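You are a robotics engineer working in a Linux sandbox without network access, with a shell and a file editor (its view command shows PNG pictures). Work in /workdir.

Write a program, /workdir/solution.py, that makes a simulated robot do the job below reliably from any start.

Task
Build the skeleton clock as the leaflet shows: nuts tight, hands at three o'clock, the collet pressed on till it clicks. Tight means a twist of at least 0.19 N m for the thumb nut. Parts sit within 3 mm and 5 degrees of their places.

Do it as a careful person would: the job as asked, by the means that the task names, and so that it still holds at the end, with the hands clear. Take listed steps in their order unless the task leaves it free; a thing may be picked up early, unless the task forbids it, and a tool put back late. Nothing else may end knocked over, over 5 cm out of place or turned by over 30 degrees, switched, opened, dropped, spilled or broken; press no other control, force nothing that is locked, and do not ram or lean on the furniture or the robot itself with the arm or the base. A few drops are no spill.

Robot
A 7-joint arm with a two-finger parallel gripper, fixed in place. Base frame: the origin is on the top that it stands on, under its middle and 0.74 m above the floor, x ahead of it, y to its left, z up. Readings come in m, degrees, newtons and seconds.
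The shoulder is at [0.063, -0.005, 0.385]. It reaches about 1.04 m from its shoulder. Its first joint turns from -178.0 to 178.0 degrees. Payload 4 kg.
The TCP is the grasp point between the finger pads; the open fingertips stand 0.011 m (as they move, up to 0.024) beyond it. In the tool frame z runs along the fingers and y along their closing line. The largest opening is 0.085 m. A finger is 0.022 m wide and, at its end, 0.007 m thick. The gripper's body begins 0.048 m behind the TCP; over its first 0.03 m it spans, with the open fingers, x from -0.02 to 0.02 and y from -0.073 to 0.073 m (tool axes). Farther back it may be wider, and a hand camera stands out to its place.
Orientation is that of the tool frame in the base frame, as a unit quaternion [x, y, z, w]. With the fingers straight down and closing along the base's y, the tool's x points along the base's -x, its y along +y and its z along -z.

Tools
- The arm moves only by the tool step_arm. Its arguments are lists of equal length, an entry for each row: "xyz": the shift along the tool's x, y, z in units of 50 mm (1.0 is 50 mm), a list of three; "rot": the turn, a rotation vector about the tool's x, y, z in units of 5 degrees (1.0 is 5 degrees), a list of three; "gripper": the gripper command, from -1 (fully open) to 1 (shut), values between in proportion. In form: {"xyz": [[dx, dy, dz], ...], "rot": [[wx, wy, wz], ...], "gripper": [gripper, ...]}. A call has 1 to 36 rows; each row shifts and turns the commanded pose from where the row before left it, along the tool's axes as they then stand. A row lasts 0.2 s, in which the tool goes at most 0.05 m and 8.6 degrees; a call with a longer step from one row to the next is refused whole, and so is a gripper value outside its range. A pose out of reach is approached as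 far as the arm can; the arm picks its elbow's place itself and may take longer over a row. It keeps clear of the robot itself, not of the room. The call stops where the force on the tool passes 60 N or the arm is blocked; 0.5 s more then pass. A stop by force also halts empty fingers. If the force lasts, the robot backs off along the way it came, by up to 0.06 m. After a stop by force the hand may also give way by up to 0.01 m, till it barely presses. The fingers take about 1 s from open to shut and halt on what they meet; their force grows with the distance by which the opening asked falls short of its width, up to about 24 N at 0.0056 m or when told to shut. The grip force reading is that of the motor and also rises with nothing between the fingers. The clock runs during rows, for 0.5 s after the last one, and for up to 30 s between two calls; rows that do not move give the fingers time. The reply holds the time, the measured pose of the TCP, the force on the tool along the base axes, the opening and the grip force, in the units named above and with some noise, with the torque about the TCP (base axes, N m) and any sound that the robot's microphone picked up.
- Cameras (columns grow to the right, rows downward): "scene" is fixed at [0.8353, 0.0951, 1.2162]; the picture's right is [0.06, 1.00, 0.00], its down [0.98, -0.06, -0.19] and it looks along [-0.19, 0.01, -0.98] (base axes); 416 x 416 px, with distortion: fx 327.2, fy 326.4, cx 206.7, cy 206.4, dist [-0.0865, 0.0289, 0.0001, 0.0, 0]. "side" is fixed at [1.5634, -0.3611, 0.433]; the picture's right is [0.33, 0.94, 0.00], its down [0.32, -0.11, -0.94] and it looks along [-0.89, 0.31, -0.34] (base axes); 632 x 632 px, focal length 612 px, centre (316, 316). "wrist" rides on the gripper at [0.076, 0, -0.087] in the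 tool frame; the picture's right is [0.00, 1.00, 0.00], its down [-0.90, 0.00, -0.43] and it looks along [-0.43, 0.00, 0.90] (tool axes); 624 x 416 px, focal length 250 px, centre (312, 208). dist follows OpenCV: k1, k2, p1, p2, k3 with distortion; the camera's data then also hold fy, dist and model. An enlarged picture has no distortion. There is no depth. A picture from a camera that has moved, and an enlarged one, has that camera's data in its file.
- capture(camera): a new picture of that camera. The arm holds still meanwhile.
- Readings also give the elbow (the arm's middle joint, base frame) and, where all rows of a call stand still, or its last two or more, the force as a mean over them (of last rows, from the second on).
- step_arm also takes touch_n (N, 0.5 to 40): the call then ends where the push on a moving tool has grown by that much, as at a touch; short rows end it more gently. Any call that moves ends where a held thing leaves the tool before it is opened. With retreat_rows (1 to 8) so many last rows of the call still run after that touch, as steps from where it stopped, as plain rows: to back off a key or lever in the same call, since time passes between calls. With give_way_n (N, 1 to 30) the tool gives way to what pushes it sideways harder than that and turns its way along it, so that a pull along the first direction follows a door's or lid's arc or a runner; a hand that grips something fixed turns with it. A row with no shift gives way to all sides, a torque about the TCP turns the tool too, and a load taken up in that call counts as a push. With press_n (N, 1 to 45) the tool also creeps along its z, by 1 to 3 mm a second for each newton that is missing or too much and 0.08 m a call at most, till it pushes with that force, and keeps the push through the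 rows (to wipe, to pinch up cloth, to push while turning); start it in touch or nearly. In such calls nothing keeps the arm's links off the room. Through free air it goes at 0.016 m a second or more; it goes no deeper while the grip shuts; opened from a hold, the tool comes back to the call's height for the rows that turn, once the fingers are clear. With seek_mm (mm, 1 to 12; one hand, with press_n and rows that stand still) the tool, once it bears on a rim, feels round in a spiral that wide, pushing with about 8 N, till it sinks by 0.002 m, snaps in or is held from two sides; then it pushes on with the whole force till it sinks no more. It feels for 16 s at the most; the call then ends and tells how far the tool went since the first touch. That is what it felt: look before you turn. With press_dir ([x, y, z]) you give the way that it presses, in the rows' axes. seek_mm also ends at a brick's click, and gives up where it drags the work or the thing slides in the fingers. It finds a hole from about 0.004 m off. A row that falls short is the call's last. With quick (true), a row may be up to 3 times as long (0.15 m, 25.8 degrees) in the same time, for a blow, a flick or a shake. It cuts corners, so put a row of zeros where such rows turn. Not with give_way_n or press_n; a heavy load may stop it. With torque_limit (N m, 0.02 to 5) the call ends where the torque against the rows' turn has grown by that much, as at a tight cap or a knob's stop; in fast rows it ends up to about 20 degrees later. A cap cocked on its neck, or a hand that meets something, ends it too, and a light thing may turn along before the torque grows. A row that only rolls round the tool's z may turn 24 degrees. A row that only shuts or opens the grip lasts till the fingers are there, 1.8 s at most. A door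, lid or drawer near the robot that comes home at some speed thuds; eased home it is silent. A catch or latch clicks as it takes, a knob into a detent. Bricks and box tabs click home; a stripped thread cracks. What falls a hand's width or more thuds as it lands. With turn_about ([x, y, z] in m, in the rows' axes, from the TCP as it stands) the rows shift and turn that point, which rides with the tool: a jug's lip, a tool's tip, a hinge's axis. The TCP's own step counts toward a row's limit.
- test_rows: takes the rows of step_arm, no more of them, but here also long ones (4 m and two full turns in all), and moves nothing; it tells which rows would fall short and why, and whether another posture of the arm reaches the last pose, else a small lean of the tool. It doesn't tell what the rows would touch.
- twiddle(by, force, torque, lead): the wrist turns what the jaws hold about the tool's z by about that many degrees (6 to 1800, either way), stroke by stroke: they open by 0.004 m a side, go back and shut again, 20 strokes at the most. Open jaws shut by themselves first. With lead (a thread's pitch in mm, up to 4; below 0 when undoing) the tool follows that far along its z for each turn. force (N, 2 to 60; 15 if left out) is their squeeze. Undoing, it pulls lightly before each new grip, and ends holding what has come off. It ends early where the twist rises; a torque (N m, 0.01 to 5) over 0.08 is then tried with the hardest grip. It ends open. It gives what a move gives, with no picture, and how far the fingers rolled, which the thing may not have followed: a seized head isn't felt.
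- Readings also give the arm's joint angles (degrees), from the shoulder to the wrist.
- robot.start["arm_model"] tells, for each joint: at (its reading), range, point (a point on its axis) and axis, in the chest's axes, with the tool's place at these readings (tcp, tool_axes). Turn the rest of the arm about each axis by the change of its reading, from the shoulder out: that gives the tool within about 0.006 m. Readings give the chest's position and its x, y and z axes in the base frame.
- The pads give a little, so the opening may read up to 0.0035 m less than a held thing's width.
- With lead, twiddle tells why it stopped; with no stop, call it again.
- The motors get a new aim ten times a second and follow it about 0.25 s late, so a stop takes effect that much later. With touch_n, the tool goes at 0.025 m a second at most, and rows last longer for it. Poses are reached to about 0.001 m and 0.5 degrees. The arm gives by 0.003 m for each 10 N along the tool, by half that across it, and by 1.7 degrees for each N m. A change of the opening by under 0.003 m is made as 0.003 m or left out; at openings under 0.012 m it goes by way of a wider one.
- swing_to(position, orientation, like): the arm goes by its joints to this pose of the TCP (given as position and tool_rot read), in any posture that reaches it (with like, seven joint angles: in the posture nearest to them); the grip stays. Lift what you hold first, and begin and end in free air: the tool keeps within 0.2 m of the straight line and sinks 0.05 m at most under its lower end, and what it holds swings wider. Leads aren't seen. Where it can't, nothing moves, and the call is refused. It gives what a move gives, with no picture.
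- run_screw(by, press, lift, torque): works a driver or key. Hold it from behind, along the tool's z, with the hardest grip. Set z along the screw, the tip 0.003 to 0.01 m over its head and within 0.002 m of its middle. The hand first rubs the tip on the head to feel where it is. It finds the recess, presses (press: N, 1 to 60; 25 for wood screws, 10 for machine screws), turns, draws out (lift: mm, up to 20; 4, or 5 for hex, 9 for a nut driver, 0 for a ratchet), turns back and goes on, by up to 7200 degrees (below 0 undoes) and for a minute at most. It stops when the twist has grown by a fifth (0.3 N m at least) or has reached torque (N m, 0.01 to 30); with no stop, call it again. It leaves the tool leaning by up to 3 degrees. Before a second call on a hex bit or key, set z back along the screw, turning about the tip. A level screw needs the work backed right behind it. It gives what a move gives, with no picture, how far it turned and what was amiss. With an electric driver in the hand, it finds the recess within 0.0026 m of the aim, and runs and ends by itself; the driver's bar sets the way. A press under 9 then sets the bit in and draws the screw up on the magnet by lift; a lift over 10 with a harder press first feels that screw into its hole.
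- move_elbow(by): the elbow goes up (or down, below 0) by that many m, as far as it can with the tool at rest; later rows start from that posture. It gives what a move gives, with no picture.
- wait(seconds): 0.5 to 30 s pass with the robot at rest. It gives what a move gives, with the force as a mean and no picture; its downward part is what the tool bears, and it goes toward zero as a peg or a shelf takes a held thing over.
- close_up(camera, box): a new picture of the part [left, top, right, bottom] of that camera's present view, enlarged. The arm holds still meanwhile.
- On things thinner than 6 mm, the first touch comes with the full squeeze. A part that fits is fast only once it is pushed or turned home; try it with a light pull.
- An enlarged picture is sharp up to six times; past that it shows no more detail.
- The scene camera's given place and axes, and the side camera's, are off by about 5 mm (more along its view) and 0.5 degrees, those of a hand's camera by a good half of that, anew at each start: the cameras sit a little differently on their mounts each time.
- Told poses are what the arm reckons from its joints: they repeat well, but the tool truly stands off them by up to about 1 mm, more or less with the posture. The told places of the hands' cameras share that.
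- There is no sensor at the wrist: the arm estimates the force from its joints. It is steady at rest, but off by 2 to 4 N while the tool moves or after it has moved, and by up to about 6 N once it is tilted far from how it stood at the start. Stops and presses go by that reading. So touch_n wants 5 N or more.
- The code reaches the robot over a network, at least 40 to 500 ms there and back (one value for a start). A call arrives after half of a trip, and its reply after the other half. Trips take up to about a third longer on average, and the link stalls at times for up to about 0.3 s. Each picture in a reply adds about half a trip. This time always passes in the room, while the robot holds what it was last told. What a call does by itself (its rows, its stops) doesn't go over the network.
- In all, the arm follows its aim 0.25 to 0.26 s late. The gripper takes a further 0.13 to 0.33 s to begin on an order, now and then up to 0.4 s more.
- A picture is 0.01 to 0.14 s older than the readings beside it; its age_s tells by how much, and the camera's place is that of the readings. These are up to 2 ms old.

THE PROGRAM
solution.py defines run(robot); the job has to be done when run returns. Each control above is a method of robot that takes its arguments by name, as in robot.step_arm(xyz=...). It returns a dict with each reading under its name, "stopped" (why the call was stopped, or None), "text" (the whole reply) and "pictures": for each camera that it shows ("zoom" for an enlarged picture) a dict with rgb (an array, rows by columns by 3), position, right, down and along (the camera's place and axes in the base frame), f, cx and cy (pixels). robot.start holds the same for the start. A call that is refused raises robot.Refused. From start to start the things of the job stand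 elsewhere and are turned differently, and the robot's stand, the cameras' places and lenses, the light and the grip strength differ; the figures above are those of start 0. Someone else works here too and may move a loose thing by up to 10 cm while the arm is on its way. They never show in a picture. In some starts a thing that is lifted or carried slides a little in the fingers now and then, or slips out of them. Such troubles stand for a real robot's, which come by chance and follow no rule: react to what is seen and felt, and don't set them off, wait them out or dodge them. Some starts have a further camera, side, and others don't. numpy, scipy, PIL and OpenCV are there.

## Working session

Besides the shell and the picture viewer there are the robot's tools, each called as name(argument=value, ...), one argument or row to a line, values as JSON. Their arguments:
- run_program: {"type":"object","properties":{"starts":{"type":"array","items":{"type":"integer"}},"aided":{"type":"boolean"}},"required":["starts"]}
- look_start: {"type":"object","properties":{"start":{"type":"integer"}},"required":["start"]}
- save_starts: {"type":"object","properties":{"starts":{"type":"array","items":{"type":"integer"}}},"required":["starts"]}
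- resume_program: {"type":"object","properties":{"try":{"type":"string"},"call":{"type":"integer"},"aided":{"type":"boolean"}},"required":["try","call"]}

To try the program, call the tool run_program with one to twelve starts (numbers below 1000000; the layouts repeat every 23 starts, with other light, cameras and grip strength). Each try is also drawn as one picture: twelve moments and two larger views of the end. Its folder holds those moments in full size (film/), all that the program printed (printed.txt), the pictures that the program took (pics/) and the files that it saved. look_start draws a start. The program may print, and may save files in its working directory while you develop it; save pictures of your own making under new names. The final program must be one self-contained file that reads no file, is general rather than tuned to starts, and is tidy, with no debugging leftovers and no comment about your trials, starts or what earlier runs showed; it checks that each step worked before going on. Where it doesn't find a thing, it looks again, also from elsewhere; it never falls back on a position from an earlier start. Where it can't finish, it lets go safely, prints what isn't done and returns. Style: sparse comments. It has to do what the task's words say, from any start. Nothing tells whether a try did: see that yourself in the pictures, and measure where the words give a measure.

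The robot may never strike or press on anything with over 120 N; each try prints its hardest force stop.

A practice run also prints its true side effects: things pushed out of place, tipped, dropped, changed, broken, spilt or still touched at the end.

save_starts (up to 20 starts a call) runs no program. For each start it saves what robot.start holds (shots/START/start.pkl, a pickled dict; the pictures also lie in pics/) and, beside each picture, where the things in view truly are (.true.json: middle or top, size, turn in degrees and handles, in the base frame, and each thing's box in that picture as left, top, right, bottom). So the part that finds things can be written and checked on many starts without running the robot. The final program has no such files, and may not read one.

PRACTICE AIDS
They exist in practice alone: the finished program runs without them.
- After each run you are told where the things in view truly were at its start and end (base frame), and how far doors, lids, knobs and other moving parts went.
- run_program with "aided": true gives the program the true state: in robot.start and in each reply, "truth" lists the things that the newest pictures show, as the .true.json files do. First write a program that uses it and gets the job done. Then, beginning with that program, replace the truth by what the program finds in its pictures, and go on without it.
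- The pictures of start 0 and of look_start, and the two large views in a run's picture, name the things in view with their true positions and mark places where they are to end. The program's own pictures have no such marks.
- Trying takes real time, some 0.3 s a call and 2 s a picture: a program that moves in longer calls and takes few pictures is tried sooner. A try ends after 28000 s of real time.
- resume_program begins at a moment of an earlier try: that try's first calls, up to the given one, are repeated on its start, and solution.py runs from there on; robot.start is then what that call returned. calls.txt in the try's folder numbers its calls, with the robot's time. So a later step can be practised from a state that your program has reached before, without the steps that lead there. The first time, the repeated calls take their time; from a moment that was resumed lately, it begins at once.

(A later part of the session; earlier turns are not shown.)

```bash
cd /workdir; wc -l src/*; cat src/a_shapes.py src/b_vision.py
```

```text
  347 src/a_shapes.py
  397 src/b_vision.py
  203 src/c_arm.py
  246 src/d_plan.py
  315 src/e_bench.py
  291 src/f_job.py
    8 src/z_run.py
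 1807 total
"""Builds the skeleton clock. Lengths are in mm, angles in degrees, poses are 4x4 matrices."""
from collections import Counter, namedtuple
from contextlib import suppress
from functools import cached_property, lru_cache, partial
from itertools import dropwhile, product

import cv2
import numpy as np
from scipy.spatial.transform import Rotation

cv2.setNumThreads(1)
inv, norm = np.linalg.inv, np.linalg.norm
UP = np.array([0.0, 0.0, 1.0])


# ---------------------------------------------------------------- poses

def at(x=0.0, y=0.0, z=0.0):
    T = np.eye(4)
    T[:3, 3] = x, y, z
    return T


def frame(R, p=(0, 0, 0)):
    T = at(*p)
    T[:3, :3] = R
    return T


def hinge(i, j, angle):
    T, c, s = np.eye(4), np.cos(np.radians(angle)), np.sin(np.radians(angle))
    T[i, i], T[i, j], T[j, i], T[j, j] = c, -s, s, c
    return T


def rx(angle):
    return hinge(1, 2, angle)


def ry(angle):
    return hinge(2, 0, angle)


def rz(angle):
    return hinge(0, 1, angle)


def rotor(vector):
    return frame(Rotation.from_rotvec(vector, degrees=True).as_matrix())


def rotvec(T):
    return Rotation.from_matrix(T[:3, :3]).as_rotvec(degrees=True)


def carry(T, points):
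    return np.asarray(points) @ T[:3, :3].T + T[:3, 3]


def wrap(angle, period=360):
    return (angle + period / 2) % period - period / 2


def bearing(v):
    return np.degrees(np.arctan2(v[1], v[0]))


def lean(T):
    return np.degrees(np.arccos(np.clip(T[2, 2], -1, 1)))


def yaw(T):
    return bearing((T[0, 0] + T[1, 1], T[1, 0] - T[0, 1]))


def levelled(T):
    return at(*T[:3, 3]) @ rz(yaw(T))


def midway(A, B):
    return at(*(B[:3, 3] - A[:3, 3]) / 2) @ A @ rotor(rotvec(inv(A) @ B) / 2)


def flat(v):
    return norm(np.asarray(v)[..., :2], axis=-1)


def spaced(a, b, gap, least=1):
    n = max(least, round(norm(np.subtract(b, a)) / gap))
    return a + np.outer((np.arange(n) + 0.5) / n, np.subtract(b, a))


def circle(n):
    angles = (np.arange(n) + 0.5) * 2 * np.pi / n
    return np.c_[np.cos(angles), np.sin(angles), np.zeros(n)]


# ---------------------------------------------------------------- shapes

class Shape:
    """A body of turned and extruded pieces: its edges, its bulk and points on its skin.

    grain is the size of a pixel at which it is searched for, tint weighs log(r, g, b) so that
    its tinted pieces stand out, and period is the turn about z after which it looks the same.
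    """
    SKIN = 0.12

    def __init__(self, grain, tint, period=360, pitch=1.4):
        self.grain, self.tint, self.period, self.pitch = grain, tint, period, pitch
        self.edges, self.walls, self.cloud = np.zeros((0, 8)), np.zeros((0, 5)), np.zeros((0, 4))
        self.tubes, self.blocks = np.zeros((0, 6)), []

    def add_edges(self, points, tangents, pixels=(0, 99)):
        """pixels is the range of pixel sizes at which these edges show."""
        rows = np.c_[points, np.broadcast_to(tangents, points.shape), np.tile(pixels, (len(points), 1))]
        self.edges = np.r_[self.edges, rows]

    def add_skin(self, points, tinted):
        self.cloud = np.r_[self.cloud, np.c_[points, np.full(len(points), tinted)]]

    def lathe(self, profile, centre=(0, 0), bore=0.0, tinted=True, teeth=0.0):
        """Adds a turned piece; the profile lists (r, z) from its foot round the outside to its top."""
        e, widest = self.SKIN, max(r for r, z in profile)
        for r, z in profile:
            if r:
                ring = circle(max(12, round(2 * np.pi * r / self.pitch)))
                self.add_edges(ring * r + (*centre, z), np.cross(UP, ring), (teeth * (r == widest), r / 2.5))
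        for (r0, z0), (r1, z1) in zip(profile, profile[1:]):
            for r, z in np.r_[[(r1, z1)], spaced((r0, z0), (r1, z1), self.pitch)]:
                self.add_skin(circle(max(4, round(6 * r / self.pitch))) * r + (*centre, z), tinted)
            if z1 - z0 > 1:
                self.tubes = np.r_[self.tubes, [(*centre, bore and bore + e, min(r0, r1) - e, z0 + e, z1 - e)]]
                if not teeth:
                    heights = spaced((r0, z0), (r1, z1), self.pitch, least=3)
                    self.walls = np.r_[self.walls, [(*centre, z, r, (r1 - r0) / (z1 - z0)) for r, z in heights]]
        return self

    def block(self, outline, z0, z1):
        """Adds the bulk of a convex outline that runs anticlockwise."""
        sides = np.roll(outline, -1, 0) - outline
        out = np.c_[sides[:, 1], -sides[:, 0]] / norm(sides, axis=1)[:, None]
        normals = np.r_[np.c_[out, np.zeros(len(out))], [UP, -UP]]
        self.blocks.append((normals, np.r_[(out * outline).sum(1), z1, -z0] - self.SKIN))
        return normals[:-2, :2], (out * outline).sum(1)

    def slab(self, outline, z0, z1, tinted=True, seams=()):
        outline = np.array(outline, float)
        normals, offsets = self.block(outline, z0, z1)
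        gap = self.pitch
        for i, (a, b) in enumerate(zip(outline, np.roll(outline, -1, 0))):
            for z in (z0, z1):
                self.add_skin(np.r_[[(*a, z)], spaced((*a, z), (*b, z), gap)], tinted)
                if i not in seams:
                    self.add_edges(spaced((*a, z), (*b, z), self.pitch), (*(b - a) / norm(b - a), 0))
        grid = np.mgrid[tuple(slice(a, b, gap) for a, b in zip(outline.min(0), outline.max(0)))].reshape(2, -1).T
        grid = grid[(grid @ normals.T < offsets).all(1)]
        self.add_skin(np.c_[grid, np.full(len(grid), z1)], tinted)
        return self

    def bar(self, a, b, half, z0, z1, tinted=True, seams=(1, 3)):
        a, b = np.array(a, float), np.array(b, float)
        side = np.array([b[1] - a[1], a[0] - b[0]]) * half / norm(b - a)
        return self.slab([a + side, b + side, b - side, a - side], z0, z1, tinted, seams)

    def finish(self):
        """Drops the edges that are buried where two pieces join."""
        P, e = self.edges[:, :3], 3 * self.SKIN
        x, y, inner, outer, z0, z1 = self.tubes.T
        r = np.hypot(P[:, :1] - x, P[:, 1:2] - y)
        level = (P[:, 2:] > z0 - e) & (P[:, 2:] < z1 + e)
        joined = (level & (r > inner + e) & (r < outer - e) & (r > 0.8 * outer)).any(1)
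        for normals, offsets in self.blocks:
            slack = P @ normals.T - offsets
            joined |= (slack[:, :-2] < -e).all(1) & (slack[:, -2:] < e).all(1) & ~self.in_bore(r, level)
        self.edges = self.edges[~joined]
        low, high = self.cloud[:, :3].min(0), self.cloud[:, :3].max(0)
        self.middle, self.painted = (low + high) / 2, self.cloud[self.cloud[:, 3] > 0, :3]
        self.radius = norm(self.cloud[:, :3] - self.middle, axis=1).max()
        return self

    def in_bore(self, r, level):
        return (level & (self.tubes[:, 2] > 0) & (r < self.tubes[:, 2] + 1.2)).any(1)

    def outline(self, eye, pixel):
        """The points and tangents of the edges and silhouettes that show from eye at that pixel size."""
        stride = max(1, round(1.6 * pixel / self.pitch))
        walls = self.walls[self.walls[:, 3] > 2.5 * pixel][::stride]
        edges = self.edges[(self.edges[:, 6] <= pixel) & (pixel < self.edges[:, 7])][::stride]
        x, y, z, r, slope = walls.T
        cosine = (r + slope * (eye[2] - z)) / np.hypot(eye[0] - x, eye[1] - y)
        spread, toward = np.arccos(np.clip(cosine, -1, 1)), np.arctan2(eye[1] - y, eye[0] - x)
        keep = np.tile(np.abs(cosine) < 0.97, 2)
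        angle = np.r_[toward + spread, toward - spread][keep]
        x, y, z, r, slope = np.tile(walls, (2, 1))[keep].T
        rim = np.c_[x + r * np.cos(angle), y + r * np.sin(angle), z]
        along = np.cross(np.c_[np.cos(angle), np.sin(angle), -slope], rim - eye)
        points = np.r_[edges[:, :3], rim]
        tangents = np.r_[edges[:, 3:6], along / norm(along, axis=1)[:, None]]
        shown = ~self.hides(points, eye, pixel)
        return points[shown], tangents[shown]

    def hides(self, P, eye, pixel=0.0):
        D = eye - P + 1e-9
        x, y, inner, outer, z0, z1 = self.tubes[self.tubes[:, 3] > 2 * pixel].T
        qx, qy, dx, dy = P[:, :1] - x, P[:, 1:2] - y, D[:, :1], D[:, 1:2]
        a, b, c = dx * dx + dy * dy, qx * dx + qy * dy, qx * qx + qy * qy
        root = np.sqrt(np.maximum(b * b - a * (c - outer ** 2), 0))
        t0, t1 = (z0 - P[:, 2:]) / D[:, 2:], (z1 - P[:, 2:]) / D[:, 2:]
        lo = np.maximum(np.maximum(np.minimum(t0, t1), 0), (-b - root) / a)
        hi = np.minimum(np.minimum(np.maximum(t0, t1), 1), (-b + root) / a)
        hidden = ((lo < hi) & (np.maximum((a * lo + 2 * b) * lo, (a * hi + 2 * b) * hi) + c > inner ** 2)).any(1)
        for normals, offsets in self.blocks:
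            rate = normals @ D.T + 1e-12
            t = (offsets[:, None] - normals @ P.T) / rate
            hidden |= np.where(rate < 0, t, 0).max(0, initial=0) < np.where(rate > 0, t, 1).min(0, initial=1)
        return hidden


# ---------------------------------------------------------------- the kit

BRASS, BLUE, GREY = (1.0, 0, -1.0), (-1.0, 0, 1.0), (2.0, -4.0, 2.0)
DARK, WHITE = (-0.55,) * 3, (0.8,) * 3
STUDS = [(-58, 90), (58, 90), (-58, -80), (58, -80)]
CENTRE, BARREL, THIRD, ESCAPE, ANCHOR, POST = (0, 0), (0, -44), (23.8, 30.6), (0, 54.8), (0, 90), (0, 140)
SLATE_TOP, PLATE_TOP, TRAY_TOP = 16.0, 68.0, 9.0


def sleeve(r, height, mouth=3.1, bevel=0.6):
    return [(mouth, 0), (r - bevel, 0), (r, bevel), (r, height - bevel), (r - bevel, height), (mouth, height)]


def washer(inner, outer, z0, z1):
    return [(inner, z0), (outer, z0), (outer, z1), (inner, z1)]


def slate_shape():
    s = Shape(7.0, DARK, pitch=2.5)
    right = [(75.5, -99.2), (75.5, 113), (33.4, 167.8), (20.6, 172.6)]
    s.slab(right + [(-x, y) for x, y in right[::-1]], 0, 15.1)
    for spot in STUDS:
        s.lathe([(2.8, 16), (2.8, 67.5)], spot, tinted=False)
        s.lathe([(2.95, 67.5), (2.95, 78), (2, 79)], spot, tinted=False)
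    for spot, top in ((CENTRE, 108), (BARREL, 77), (THIRD, 71), (ESCAPE, 71), (ANCHOR, 71), (POST, 68)):
        s.lathe([(1.95, 16), (1.95, top - 1.7), (1, top)], spot, tinted=False)
    return s.lathe([(7.3, 16), (7.3, 34), (0, 34)], POST, tinted=False).finish()


def gear_shape(inner, outer, z, tint, drum=False):
    s = Shape(1.2, tint, period=72).lathe(sleeve(6, 47), bore=2.3, tinted=False)
    s.lathe(washer(inner, outer + 0.7, z, z + 3), bore=inner, teeth=0.7)
    for angle in range(0, 360, 72):
        s.bar(*carry(rz(angle), [(6, 0, 0), (inner, 0, 0)])[:, :2], 1.8, z, z + 3)
    if drum:
        s.lathe(washer(0, 26.8, 1.3, 13.3))
    return s.finish()


def escape_shape():
    s = gear_shape(14.6, 20, 30.5, None)
    tooth = [(16, 19.5), (23, 19.6), (30, 22), (34, 19.5)]
    for angle in range(0, 360, 18):
        corners = [carry(rz(angle + a), (r, 0, 33.8)) for a, r in tooth]
        for a, b in zip(corners, corners[1:]):
            s.add_edges(spaced(a, b, s.pitch), (b - a) / norm(b - a), (0, 0.7))
    return s


def anchor_shape():
    s = Shape(1.2, BLUE).lathe(sleeve(6, 47), bore=2.3, tinted=False)
    for side in (-1, 1):
        s.bar((side * 5, -2), (side * 22.7, -8.8), 2.35, 30.5, 33.5)
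        s.bar((side * 22.7, -6.8), (side * 22.4, -21.6), 2.3, 30.5, 33.5, seams=(3,))
    return s.finish()


def hand_shape(root, wide, half, tip):
    s = Shape(1.2, BLUE).lathe(sleeve(7, 10), bore=2.3).bar((0, 6.5), (0, root + 2), 1.8, 0, 1.5)
    return s.slab([(0, root), (half, wide), (0, tip), (-half, wide)], 0, 1.5).finish()


def ring_shape():
    s = Shape(3.3, WHITE, pitch=2.0).lathe(washer(50.7, 69, 7.4, 10.5), bore=50.7)
    s.lathe(sleeve(9, 10.2), bore=2.3, tinted=False).lathe(sleeve(7.5, 10.2), BARREL, 2.3, tinted=False)
    for a, b in (((8.5, 0), (50.7, 0)), ((-8.5, 0), (-50.7, 0)), ((0, -8.5), (0, -37))):
        s.bar(a, b, 3, 7.5, 9.5, tinted=False)
    return s.finish()


def plate_shape():
    s = Shape(3.3, BRASS, pitch=2.0)
    for spot in STUDS:
        s.lathe(washer(4.1, 9, 0, 4), spot, 3.4)
    for spot in (CENTRE, BARREL, THIRD, ESCAPE, ANCHOR):
        s.lathe(washer(2.8, 8.5, 0, 4), spot, 2.6)
    a, b, c, d = STUDS
    for ends in ((a, b), (c, d), (a, c), (b, d)):
        s.bar(*ends, 5.6, 0, 4)
    return s.bar((0, -80), ANCHOR, 6, 0, 4).bar((0, 30.6), (58, 30.6), 6, 0, 4).finish()


def pillar_shape():
    half = [(4.2, 0), (7.9, 0), (7.9, 5.1), (6.4, 5.3), (6.4, 19.8), (7.9, 24)]
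    return Shape(1.0, BRASS, period=0).lathe(half + [(r, 48 - z) for r, z in half[-2::-1]], bore=3.35).finish()


def nut_shape():
    profile = [(4.1, 0), (6.7, 0), *washer(6.7, 12.4, 3, 11.1), (6.1, 11.7), (4.1, 11.7)]
    return Shape(1.0, BRASS, period=0).lathe(profile, bore=3.1).finish()


def bell_shape():
    s = Shape(1.0, None, period=0).lathe([(24, 0), (25.7, 0.5), (25.2, 5), (23, 10.5), (19, 15), (12.5, 18.5), (7, 20)])
    angles = np.radians(np.linspace(2, 74, 44))
    r, z = 25.7 * np.cos(angles) ** 0.87, 20.5 * np.sin(angles) ** 0.87
    s.edges, s.walls = s.edges[s.edges[:, 2] < 1], np.c_[0 * r, 0 * r, z, r, np.gradient(r, z)]
    return s.lathe([(7, 20), (7, 27.4), (6.35, 28), (3.25, 28)], bore=2.3).finish()


def collet_shape():
    return Shape(0.8, BRASS, period=0, pitch=1.0).lathe([(3.1, 0), (6.9, 0), (6.9, 8.2), (6.2, 11.3), (0, 12.2)]).finish()


def tray_shape():
    s = Shape(8.0, GREY, period=180, pitch=4.0)
    return s.slab([(137, -160), (137, 160), (-137, 160), (-137, -160)], 0, TRAY_TOP).finish()


def leaflet_shape():
    s = Shape(12.0, WHITE, pitch=9.0)
    corners = carry(rx(60), [(-214, 0, 0), (214, 0, 0), (214, 304, 0), (-214, 304, 0)])
    for a, b in zip(corners, np.roll(corners, -1, 0)):
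        s.add_edges(spaced(a, b, s.pitch), (b - a) / norm(b - a))
    for start in np.linspace(corners[0], corners[3], 36):
        s.add_skin(np.linspace(start, start + (428, 0, 0), 50), True)
    return s.finish()


SHAPES = {
    'slate': slate_shape(), 'leaflet': leaflet_shape(), 'tray': tray_shape(),
    'plate': plate_shape(), 'ring': ring_shape(),
    'barrel': gear_shape(29.5, 35, 13.8, BRASS, drum=True), 'copper gear': gear_shape(24.5, 30, 20.5, BRASS),
    'brass gear': gear_shape(19.5, 25, 25.5, BRASS), 'escape gear': escape_shape(),
    'anchor': anchor_shape(), 'bell': bell_shape(),
    'hour hand': hand_shape(20.9, 27, 6.5, 38), 'minute hand': hand_shape(42.8, 48.9, 3.9, 60),
    'pillar': pillar_shape(), 'nut': nut_shape(), 'collet': collet_shape(),
    'peg': Shape(0.6, None, period=0, pitch=0.7).lathe([(1.9, 0), (1.9, 12.5), (1, 14)]).finish(),
}


# ---------------------------------------------------------------- seeing

class Picture:
    """A picture with its camera; blockers are the (shape, pose) pairs known to stand in view."""

    def __init__(self, rgb, f, centre, T, blockers=()):
        self.rgb, self.f, self.centre, self.T, self.blockers = rgb, f, np.array(centre, float), T, list(blockers)
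        self.sizes, self.tints, self.claimed = {}, {}, np.zeros(rgb.shape[:2], bool)
< truncated lines 367-458 >
...hape.radius:
                keep[keep] = ~other.hides(carry(inv(where), points[keep]), carry(inv(where), eye))
        return points[keep], uv[keep], step[keep, ::-1] * (-1, 1) / length[keep, None]

    def nearest_edges(self, uv, normals, spread):
        """For each point, the distance along its normal to the likeliest edge, and a weight."""
        reach = np.arange(-int(3 * spread) - 3, int(3 * spread) + 4)
        line = uv[:, None] + reach[:, None] * normals[:, None]
        aside = normals[:, None, ::-1] * (1, -1)
        profile = sum(cv2.remap(self.tone, np.float32(line + k * aside), None, cv2.INTER_LINEAR,
                                borderMode=cv2.BORDER_REPLICATE) for k in (-1.5, 0, 1.5)) / 3
        slope = norm(profile[:, 2:] - profile[:, :-2], axis=2) / 2
        a, b, c = slope[:, :-2], slope[:, 1:-1], slope[:, 2:]
        peak = (b >= a) & (b > c)
        offset = reach[2:-2] + peak * 0.5 * (a - c) / np.minimum(a - 2 * b + c, -1e-6)
        weight = peak * b * b / (b * b + 4) * np.exp(-0.5 * (offset / spread) ** 2)
        best = np.arange(len(uv)), weight.argmax(1)
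        return offset[best], weight[best]

    def stencil(self, points, corner=(0, 0), size=None):
        """The pixels that these skin points cover, in a window of the picture."""
        mask = np.zeros(size or self.rgb.shape[:2], np.uint8)
        u, v = np.round(self.project(points) - corner).astype(int).T
        inside = (u >= 0) & (v >= 0) & (u < mask.shape[1]) & (v < mask.shape[0])
        mask[v[inside], u[inside]] = 1
        return cv2.morphologyEx(mask, cv2.MORPH_CLOSE, np.ones((3, 3), np.uint8))


def window(image, corner, size):
    (u, v), (h, w) = corner, size
    part = np.zeros((h, w, *image.shape[2:]), image.dtype)
    seen = image[max(v, 0):max(v + h, 0), max(u, 0):max(u + w, 0)]
    part[max(-v, 0):max(-v, 0) + seen.shape[0], max(-u, 0):max(-u, 0) + seen.shape[1]] = seen
    return part


def likeness(view, shape, T, slide):
    """How well the picture shows the shape at T, for each shift of up to slide pixels."""
    points, uv, normals = view.outline(shape, T)
    if len(points) < 12:
        return np.zeros((2 * slide + 1, 2 * slide + 1))
    corner = np.floor(uv.min(0)).astype(int) - 5
    size = tuple(np.ceil(uv.max(0) - corner).astype(int)[::-1] + 6)
    area = corner - slide, np.add(size, 2 * slide)
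    pattern = np.zeros((*size, 2), np.float32)
    u, v = np.round(uv - corner).astype(int).T
    pattern[v, u] = np.c_[normals[:, 0] ** 2 - normals[:, 1] ** 2, 2 * normals.prod(1)]
    pattern /= max(pattern.any(2).sum(), 25)
    free = ~window(view.claimed, *area)
    edges = cv2.matchTemplate(window(view.field, *area) * free[..., None], pattern, cv2.TM_CCORR)
    if shape.tint is None:
        return 1.3 * edges
    inside = view.stencil(carry(T, shape.painted), corner, size)
    halo = cv2.dilate(inside, np.ones((11, 11), np.uint8)) - cv2.dilate(inside, np.ones((3, 3), np.uint8))
    pattern = np.float32(inside / max(inside.sum(), 1) - halo / max(halo.sum(), 1))
    contrast = cv2.matchTemplate(window(view.tinted(shape.tint), *area) * free, pattern, cv2.TM_CCORR)
    return 0.9 * edges + 0.5 * np.clip(contrast, -1, 1)


def search(picture, shape, poses, reach, coarse=1.0):
    """Slides each pose up to reach across the table; gives (score, pose), best first."""
    found = []
    for T in poses:
        middle = carry(T, shape.middle)
        view = picture.scaled(middle, shape.grain * coarse)
        slide = int(reach * view.f / max(view.depth(middle), 30)) + 1
        scores = likeness(view, shape, T, slide)
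        v, u = np.unravel_index(scores.argmax(), scores.shape)
        moved = view.meet(view.project(middle) + (u - slide, v - slide), middle[2])
        found.append((float(scores[v, u]), at(*moved - middle) @ T))
    return sorted(found, key=lambda pair: -pair[0])


def rate(pictures, shape, T):
    views = [picture.scaled(carry(T, shape.middle), shape.grain * 0.5) for picture in pictures]
    return float(np.mean([likeness(view, shape, T, 0).max() for view in views]))


def freedom(shifts, turns, T=np.eye(4)):
    """The motions that a fit may make, by their likely sizes along and about the axes of T."""
    return np.kron(np.eye(2), T[:3, :3]) * np.r_[shifts, np.radians(turns)]


FLAT = freedom((10, 10, 0.01), (0.001, 0.001, 8))
UPRIGHT = freedom((10, 10, 6), (0.05, 0.05, 8))
TIPPED = freedom((10, 10, 0.01), (15, 15, 15))
LOOSE = freedom((10, 10, 8), (15, 15, 15))


def fit(pictures, shape, T, free, first=None, last=0.25, mount=None):
    """Draws the shape's edges onto those in the pictures, at pixel sizes from first down to last.
    With mount, the freedom of the camera on its mount, the pictures' cameras are corrected too."""
    first = first or shape.grain
    last = min(first, max(last, min(picture.depth(T[:3, 3]) / picture.f for picture in pictures)))
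    basis = np.zeros((12, 12))
    basis[:6, :6], basis[6:, 6:] = free, 0 if mount is None else mount
    total = np.zeros(12)
    for pixel in np.geomspace(first, last, 1 + int(np.ceil(np.log2(first / last) - 0.2))):
        for spread in (2.0, 1.3, 1.0):
            middle = carry(T, shape.middle)
            H, b = np.eye(12), -total
            for picture in pictures:
                view = picture.scaled(middle, pixel)
                points, uv, normals = view.outline(shape, T)
                if len(points):
                    offset, weight = view.nearest_edges(uv, normals, spread)
                    R, eye = view.T[:3, :3], view.T[:3, 3]
                    g = np.c_[normals * view.f, -(normals * (uv - view.centre)).sum(1)] @ R.T / view.depth(points)[:, None]
                    J = np.c_[g, np.cross(points - middle, g), -g @ R, -np.cross(points - eye, g) @ R] @ basis
                    weight = weight / (3 * spread ** 2)
                    H, b = H + J.T @ (J * weight[:, None]), b + J.T @ (weight * offset)
            x = np.linalg.solve(H, b)
            total, step = total + x, basis @ x
            T = at(*middle + step[:3]) @ rotor(np.degrees(step[3:6])) @ at(*-middle) @ T
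            if mount is not None:
                for picture in pictures:
                    picture.T = picture.T @ at(*step[6:9]) @ rotor(np.degrees(step[9:]))
    return T


def spins(shape, coarse):
    step = np.degrees(2.5 * shape.grain * coarse / shape.radius)
    return np.arange(0, shape.period, step) if shape.period else [0]


def standing(shape, spot, coarse=1.0):
    """Upright poses at every turn that looks different, with the middle over spot."""
    return [at(*spot) @ rz(a) @ at(*-shape.middle * (1, 1, 0)) for a in spins(shape, coarse)]


@lru_cache(maxsize=None)
def low_attitudes(shape, coarse):
    poses = []
    for tilt in range(15, 181, 15):
        for spin in spins(shape, coarse):
            T = ry(tilt) @ rz(spin) @ at(*-shape.middle)
            T = at(z=-carry(T, shape.cloud[::3, :3])[:, 2].min()) @ T
            count = max(1, round(24 * np.sin(np.radians(tilt))))
            poses += [rz(a) @ T @ rz(-a * (shape.period < 360)) for a in np.arange(count) * 360 / count]
    heights = np.array([carry(T, shape.middle)[2] for T in poses])
    return np.array(poses)[heights < max(0.55 * shape.radius, heights.min() + 8)]


def tumbled(shape, spot, coarse=1.0):
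    """Poses in the attitudes that a fallen thing may rest in."""
    return at(*spot) @ low_attitudes(shape, coarse)


def stitched(tiles):
    """One picture from enlarged parts of a fixed camera's view."""
    corners = np.array([np.round(-tile.centre) for tile in tiles]).astype(int)
    size = corners.max(0) - corners.min(0) + tiles[0].rgb.shape[1::-1]
    whole = Picture(np.zeros((size[1], size[0], 3), np.uint8), tiles[0].f, -corners.min(0), tiles[0].T)
    for tile in tiles:
        k = tile.f / whole.f
        back = np.c_[k * np.eye(2), tile.centre - k * whole.centre]
        cv2.warpAffine(tile.rgb, back, tuple(size), whole.rgb, cv2.INTER_LINEAR | cv2.WARP_INVERSE_MAP,
                       cv2.BORDER_TRANSPARENT)
    return whole


def promising(picture, shape, spot, reach):
    """Whether there is anything of the shape's colour around spot that is not yet accounted for."""
    view = picture.scaled(spot, shape.grain)
    if view.depth(spot) < 30:
        return False
    half = int((reach + 3) * view.f / view.depth(spot)) + 1
    area = np.round(view.project(spot + shape.middle[2] * UP)).astype(int) - half, (2 * half, 2 * half)
    if shape.tint is None:
        marks = norm(window(view.field, *area), axis=2) > 0.5
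    else:
        marks = window(view.tinted(shape.tint), *area) > (0.8 if shape.tint in (BRASS, BLUE) else 0.3)
    return (marks & ~window(view.claimed, *area)).sum() > 30


def plain(name):
    """The score from which a thing of this kind counts as seen."""
    return 0.6 if SHAPES[name].tint else 0.33


def likeliest(picture, name, spot, reach, fallen):
    """The score and the pose of what is most like that kind of thing near spot."""
    shape, spot, rated = SHAPES[name], np.array(spot), [(0, None)]
    if not promising(picture, shape, spot, reach):
        return rated[0]
    poses = standing(shape, spot)
    if name == 'leaflet':
        ray = (picture.T[:3, 3] - spot) / norm(picture.T[:3, 3] - spot)
        poses = [T for T in poses if (T @ rx(60))[:3, 2] @ ray > 0.25]
    trials = [(pair, FLAT, 1.0) for pair in search(picture, shape, poses, reach + 2)[:2]]
    if fallen and trials and shape.radius < 50:
        trials += [(pair, TIPPED, 1.6) for pair in search(picture, shape, tumbled(shape, spot, 1.8), reach + 2, 1.4)[:4]]
    for (score, T), free, coarse in trials:
        if score > 0.5 * plain(name):
            T = fit([picture], shape, T, free, shape.grain * coarse, shape.grain / 3)
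            skin = carry(T, shape.cloud[::9, :3])
            score = rate([picture], shape, T) * picture.shows(picture.project(skin)).mean() - 0.05 * (free is TIPPED)
            if shape.tint is None:
                score -= 0.15 * (free is TIPPED) + 0.6 * picture.value(picture.tinted(BRASS), skin).mean()
            rated.append((score, T))
    return max(rated, key=lambda pair: pair[0])


def grid_cells(picture, names, centre, radius):
    """Where to look for upright things within radius of centre: (name, spot, reach, weight)."""
    grid = at(centre[0], centre[1], 7) @ rz(bearing(picture.T[:2, 0]))
    for name in sorted(set(names)):
        reach = int(np.clip(35 * SHAPES[name].grain, 35, 160))
        count = (radius + reach - 1) // (2 * reach)
        for x, y in 2 * reach * (np.indices((2 * count + 1,) * 2).reshape(2, -1).T - count):
            if np.hypot(x, y) < radius + reach:
                yield name, tuple(carry(grid, (x, y, 0))), reach, 1.0


def busy_cells(picture, names, centre, radius):
    """Where to look for things however they lie: the unclaimed patches that are richest in corners."""
    view = picture.scaled(centre, 1.3)
    gx, gy = view.gradients
    xx, yy, xy = (cv2.GaussianBlur(a.sum(2) * ~view.claimed, (0, 0), 2) for a in (gx * gx, gy * gy, gx * gy))
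    corners = np.sqrt(np.maximum((xx + yy) / 2 - np.hypot((xx - yy) / 2, xy), 0))
    busy, peaks = cv2.GaussianBlur(corners * ~view.claimed, (0, 0), 7), []
    while names and len(peaks) < 6 and busy.max() > 1:
        v, u = np.unravel_index(busy.argmax(), busy.shape)
        spot = view.meet(np.array([u, v]), 22) - 15 * UP
        if flat(spot - centre) < radius:
            peaks.append(busy[v, u])
            for name in sorted(set(names)):
                yield name, tuple(spot), 24, (peaks[-1] / peaks[0]) ** (0.2 if SHAPES[name].tint else 1)
        cv2.circle(busy, (int(u), int(v)), 20, 0, -1)


def discover(picture, names, cells, surplus, fallen=False):
    """Finds things of these kinds in the cells, the plainest first: (score, name, pose)."""
    def evidence(cell):
        return (cells[cell][0] * cell[3] - plain(cell[0]) - surplus) * np.sqrt(SHAPES[cell[0]].radius)

    cells, names, found = {cell: likeliest(picture, *cell[:3], fallen) for cell in cells}, list(names), []
    while cells and evidence(max(cells, key=evidence)) > 0:
        name = max(cells, key=evidence)[0]
        score, T = cells[max(cells, key=evidence)]
        found.append((score, name, T))
        names.remove(name)
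        picture.claim(SHAPES[name], T)
        for cell, (_, other) in list(cells.items()):
            if cell[0] not in names:
                del cells[cell]
            elif other is not None and flat(other[:, 3] - T[:, 3]) < SHAPES[name].radius + SHAPES[cell[0]].radius + 30:
                cells[cell] = likeliest(picture, *cell[:3], fallen)
    return found


def upright_near(picture, shape, spot, reach):
    coarse = min(1, 2.5 / shape.grain)
    T = search(picture, shape, standing(shape, spot, coarse), reach, coarse)[0][1]
    return fit([picture], shape, T, FLAT, shape.grain * coarse, 0.5)


def fallen_near(picture, shape, spot, reach):
    """The few likeliest poses of a thing that has fallen over near spot."""
    poses = []
    for _, T in search(picture, shape, tumbled(shape, spot, 1.8), reach, 1.4):
        if len(poses) < 5 and all(T[:3, 2] @ other[:3, 2] < 0.9 for other in poses):
            poses.append(T)
    return [fit([picture], shape, T, TIPPED, 1.6 * shape.grain, 0.5) for T in poses]


def triangulate(pictures, shape, T):
    """The pose near T on which views from several sides agree."""
    middle = carry(T, shape.middle)
    A, b = 0.01 * np.eye(3), 0.01 * middle
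    for picture in pictures:
        eye = picture.T[:3, 3]
        ray = carry(search(picture, shape, [T], 14, 0.7)[0][1], shape.middle) - eye
        across = np.eye(3) - np.outer(ray, ray) / (ray @ ray)
        A, b = A + across, b + across @ eye
    T = fit(pictures, shape, at(*np.linalg.solve(A, b) - middle) @ T, LOOSE, 0.7 * shape.grain)
    if lean(T) < np.degrees(1.3 / shape.radius) + 1:
        T = fit(pictures, shape, levelled(T), UPRIGHT, 0.5)
    return T


def table_mask(picture, slate):
    """The pixels of the table's own colour, and those within its outline."""
    view = picture.scaled(slate[:3, 3], 5)
    colour = np.log(view.rgb + np.float32(8))
    hue = colour - colour.mean(2, keepdims=True)
    uv = view.project(carry(slate, circle(60) * (100, 165, 0) + (0, 36, 0)))
    u, v = np.round(uv[view.shows(uv)]).astype(int).T
    alike = np.uint8(norm(hue - np.median(hue[v, u], axis=0), axis=2) < 0.09)
    alike = cv2.morphologyEx(alike, cv2.MORPH_OPEN, np.ones((5, 5), np.uint8))
    _, labels, stats, _ = cv2.connectedComponentsWithStats(cv2.dilate(alike, np.ones((9, 9), np.uint8)))
    within = np.ones_like(alike)
    if len(stats) > 1:
        hull = cv2.convexHull(cv2.findNonZero(np.uint8(labels == 1 + stats[1:, cv2.CC_STAT_AREA].argmax())))
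        within = cv2.fillConvexPoly(0 * alike, hull, 1)
    return [cv2.resize(mask, picture.rgb.shape[1::-1], interpolation=cv2.INTER_NEAREST) > 0 for mask in (alike & within, within)]
```

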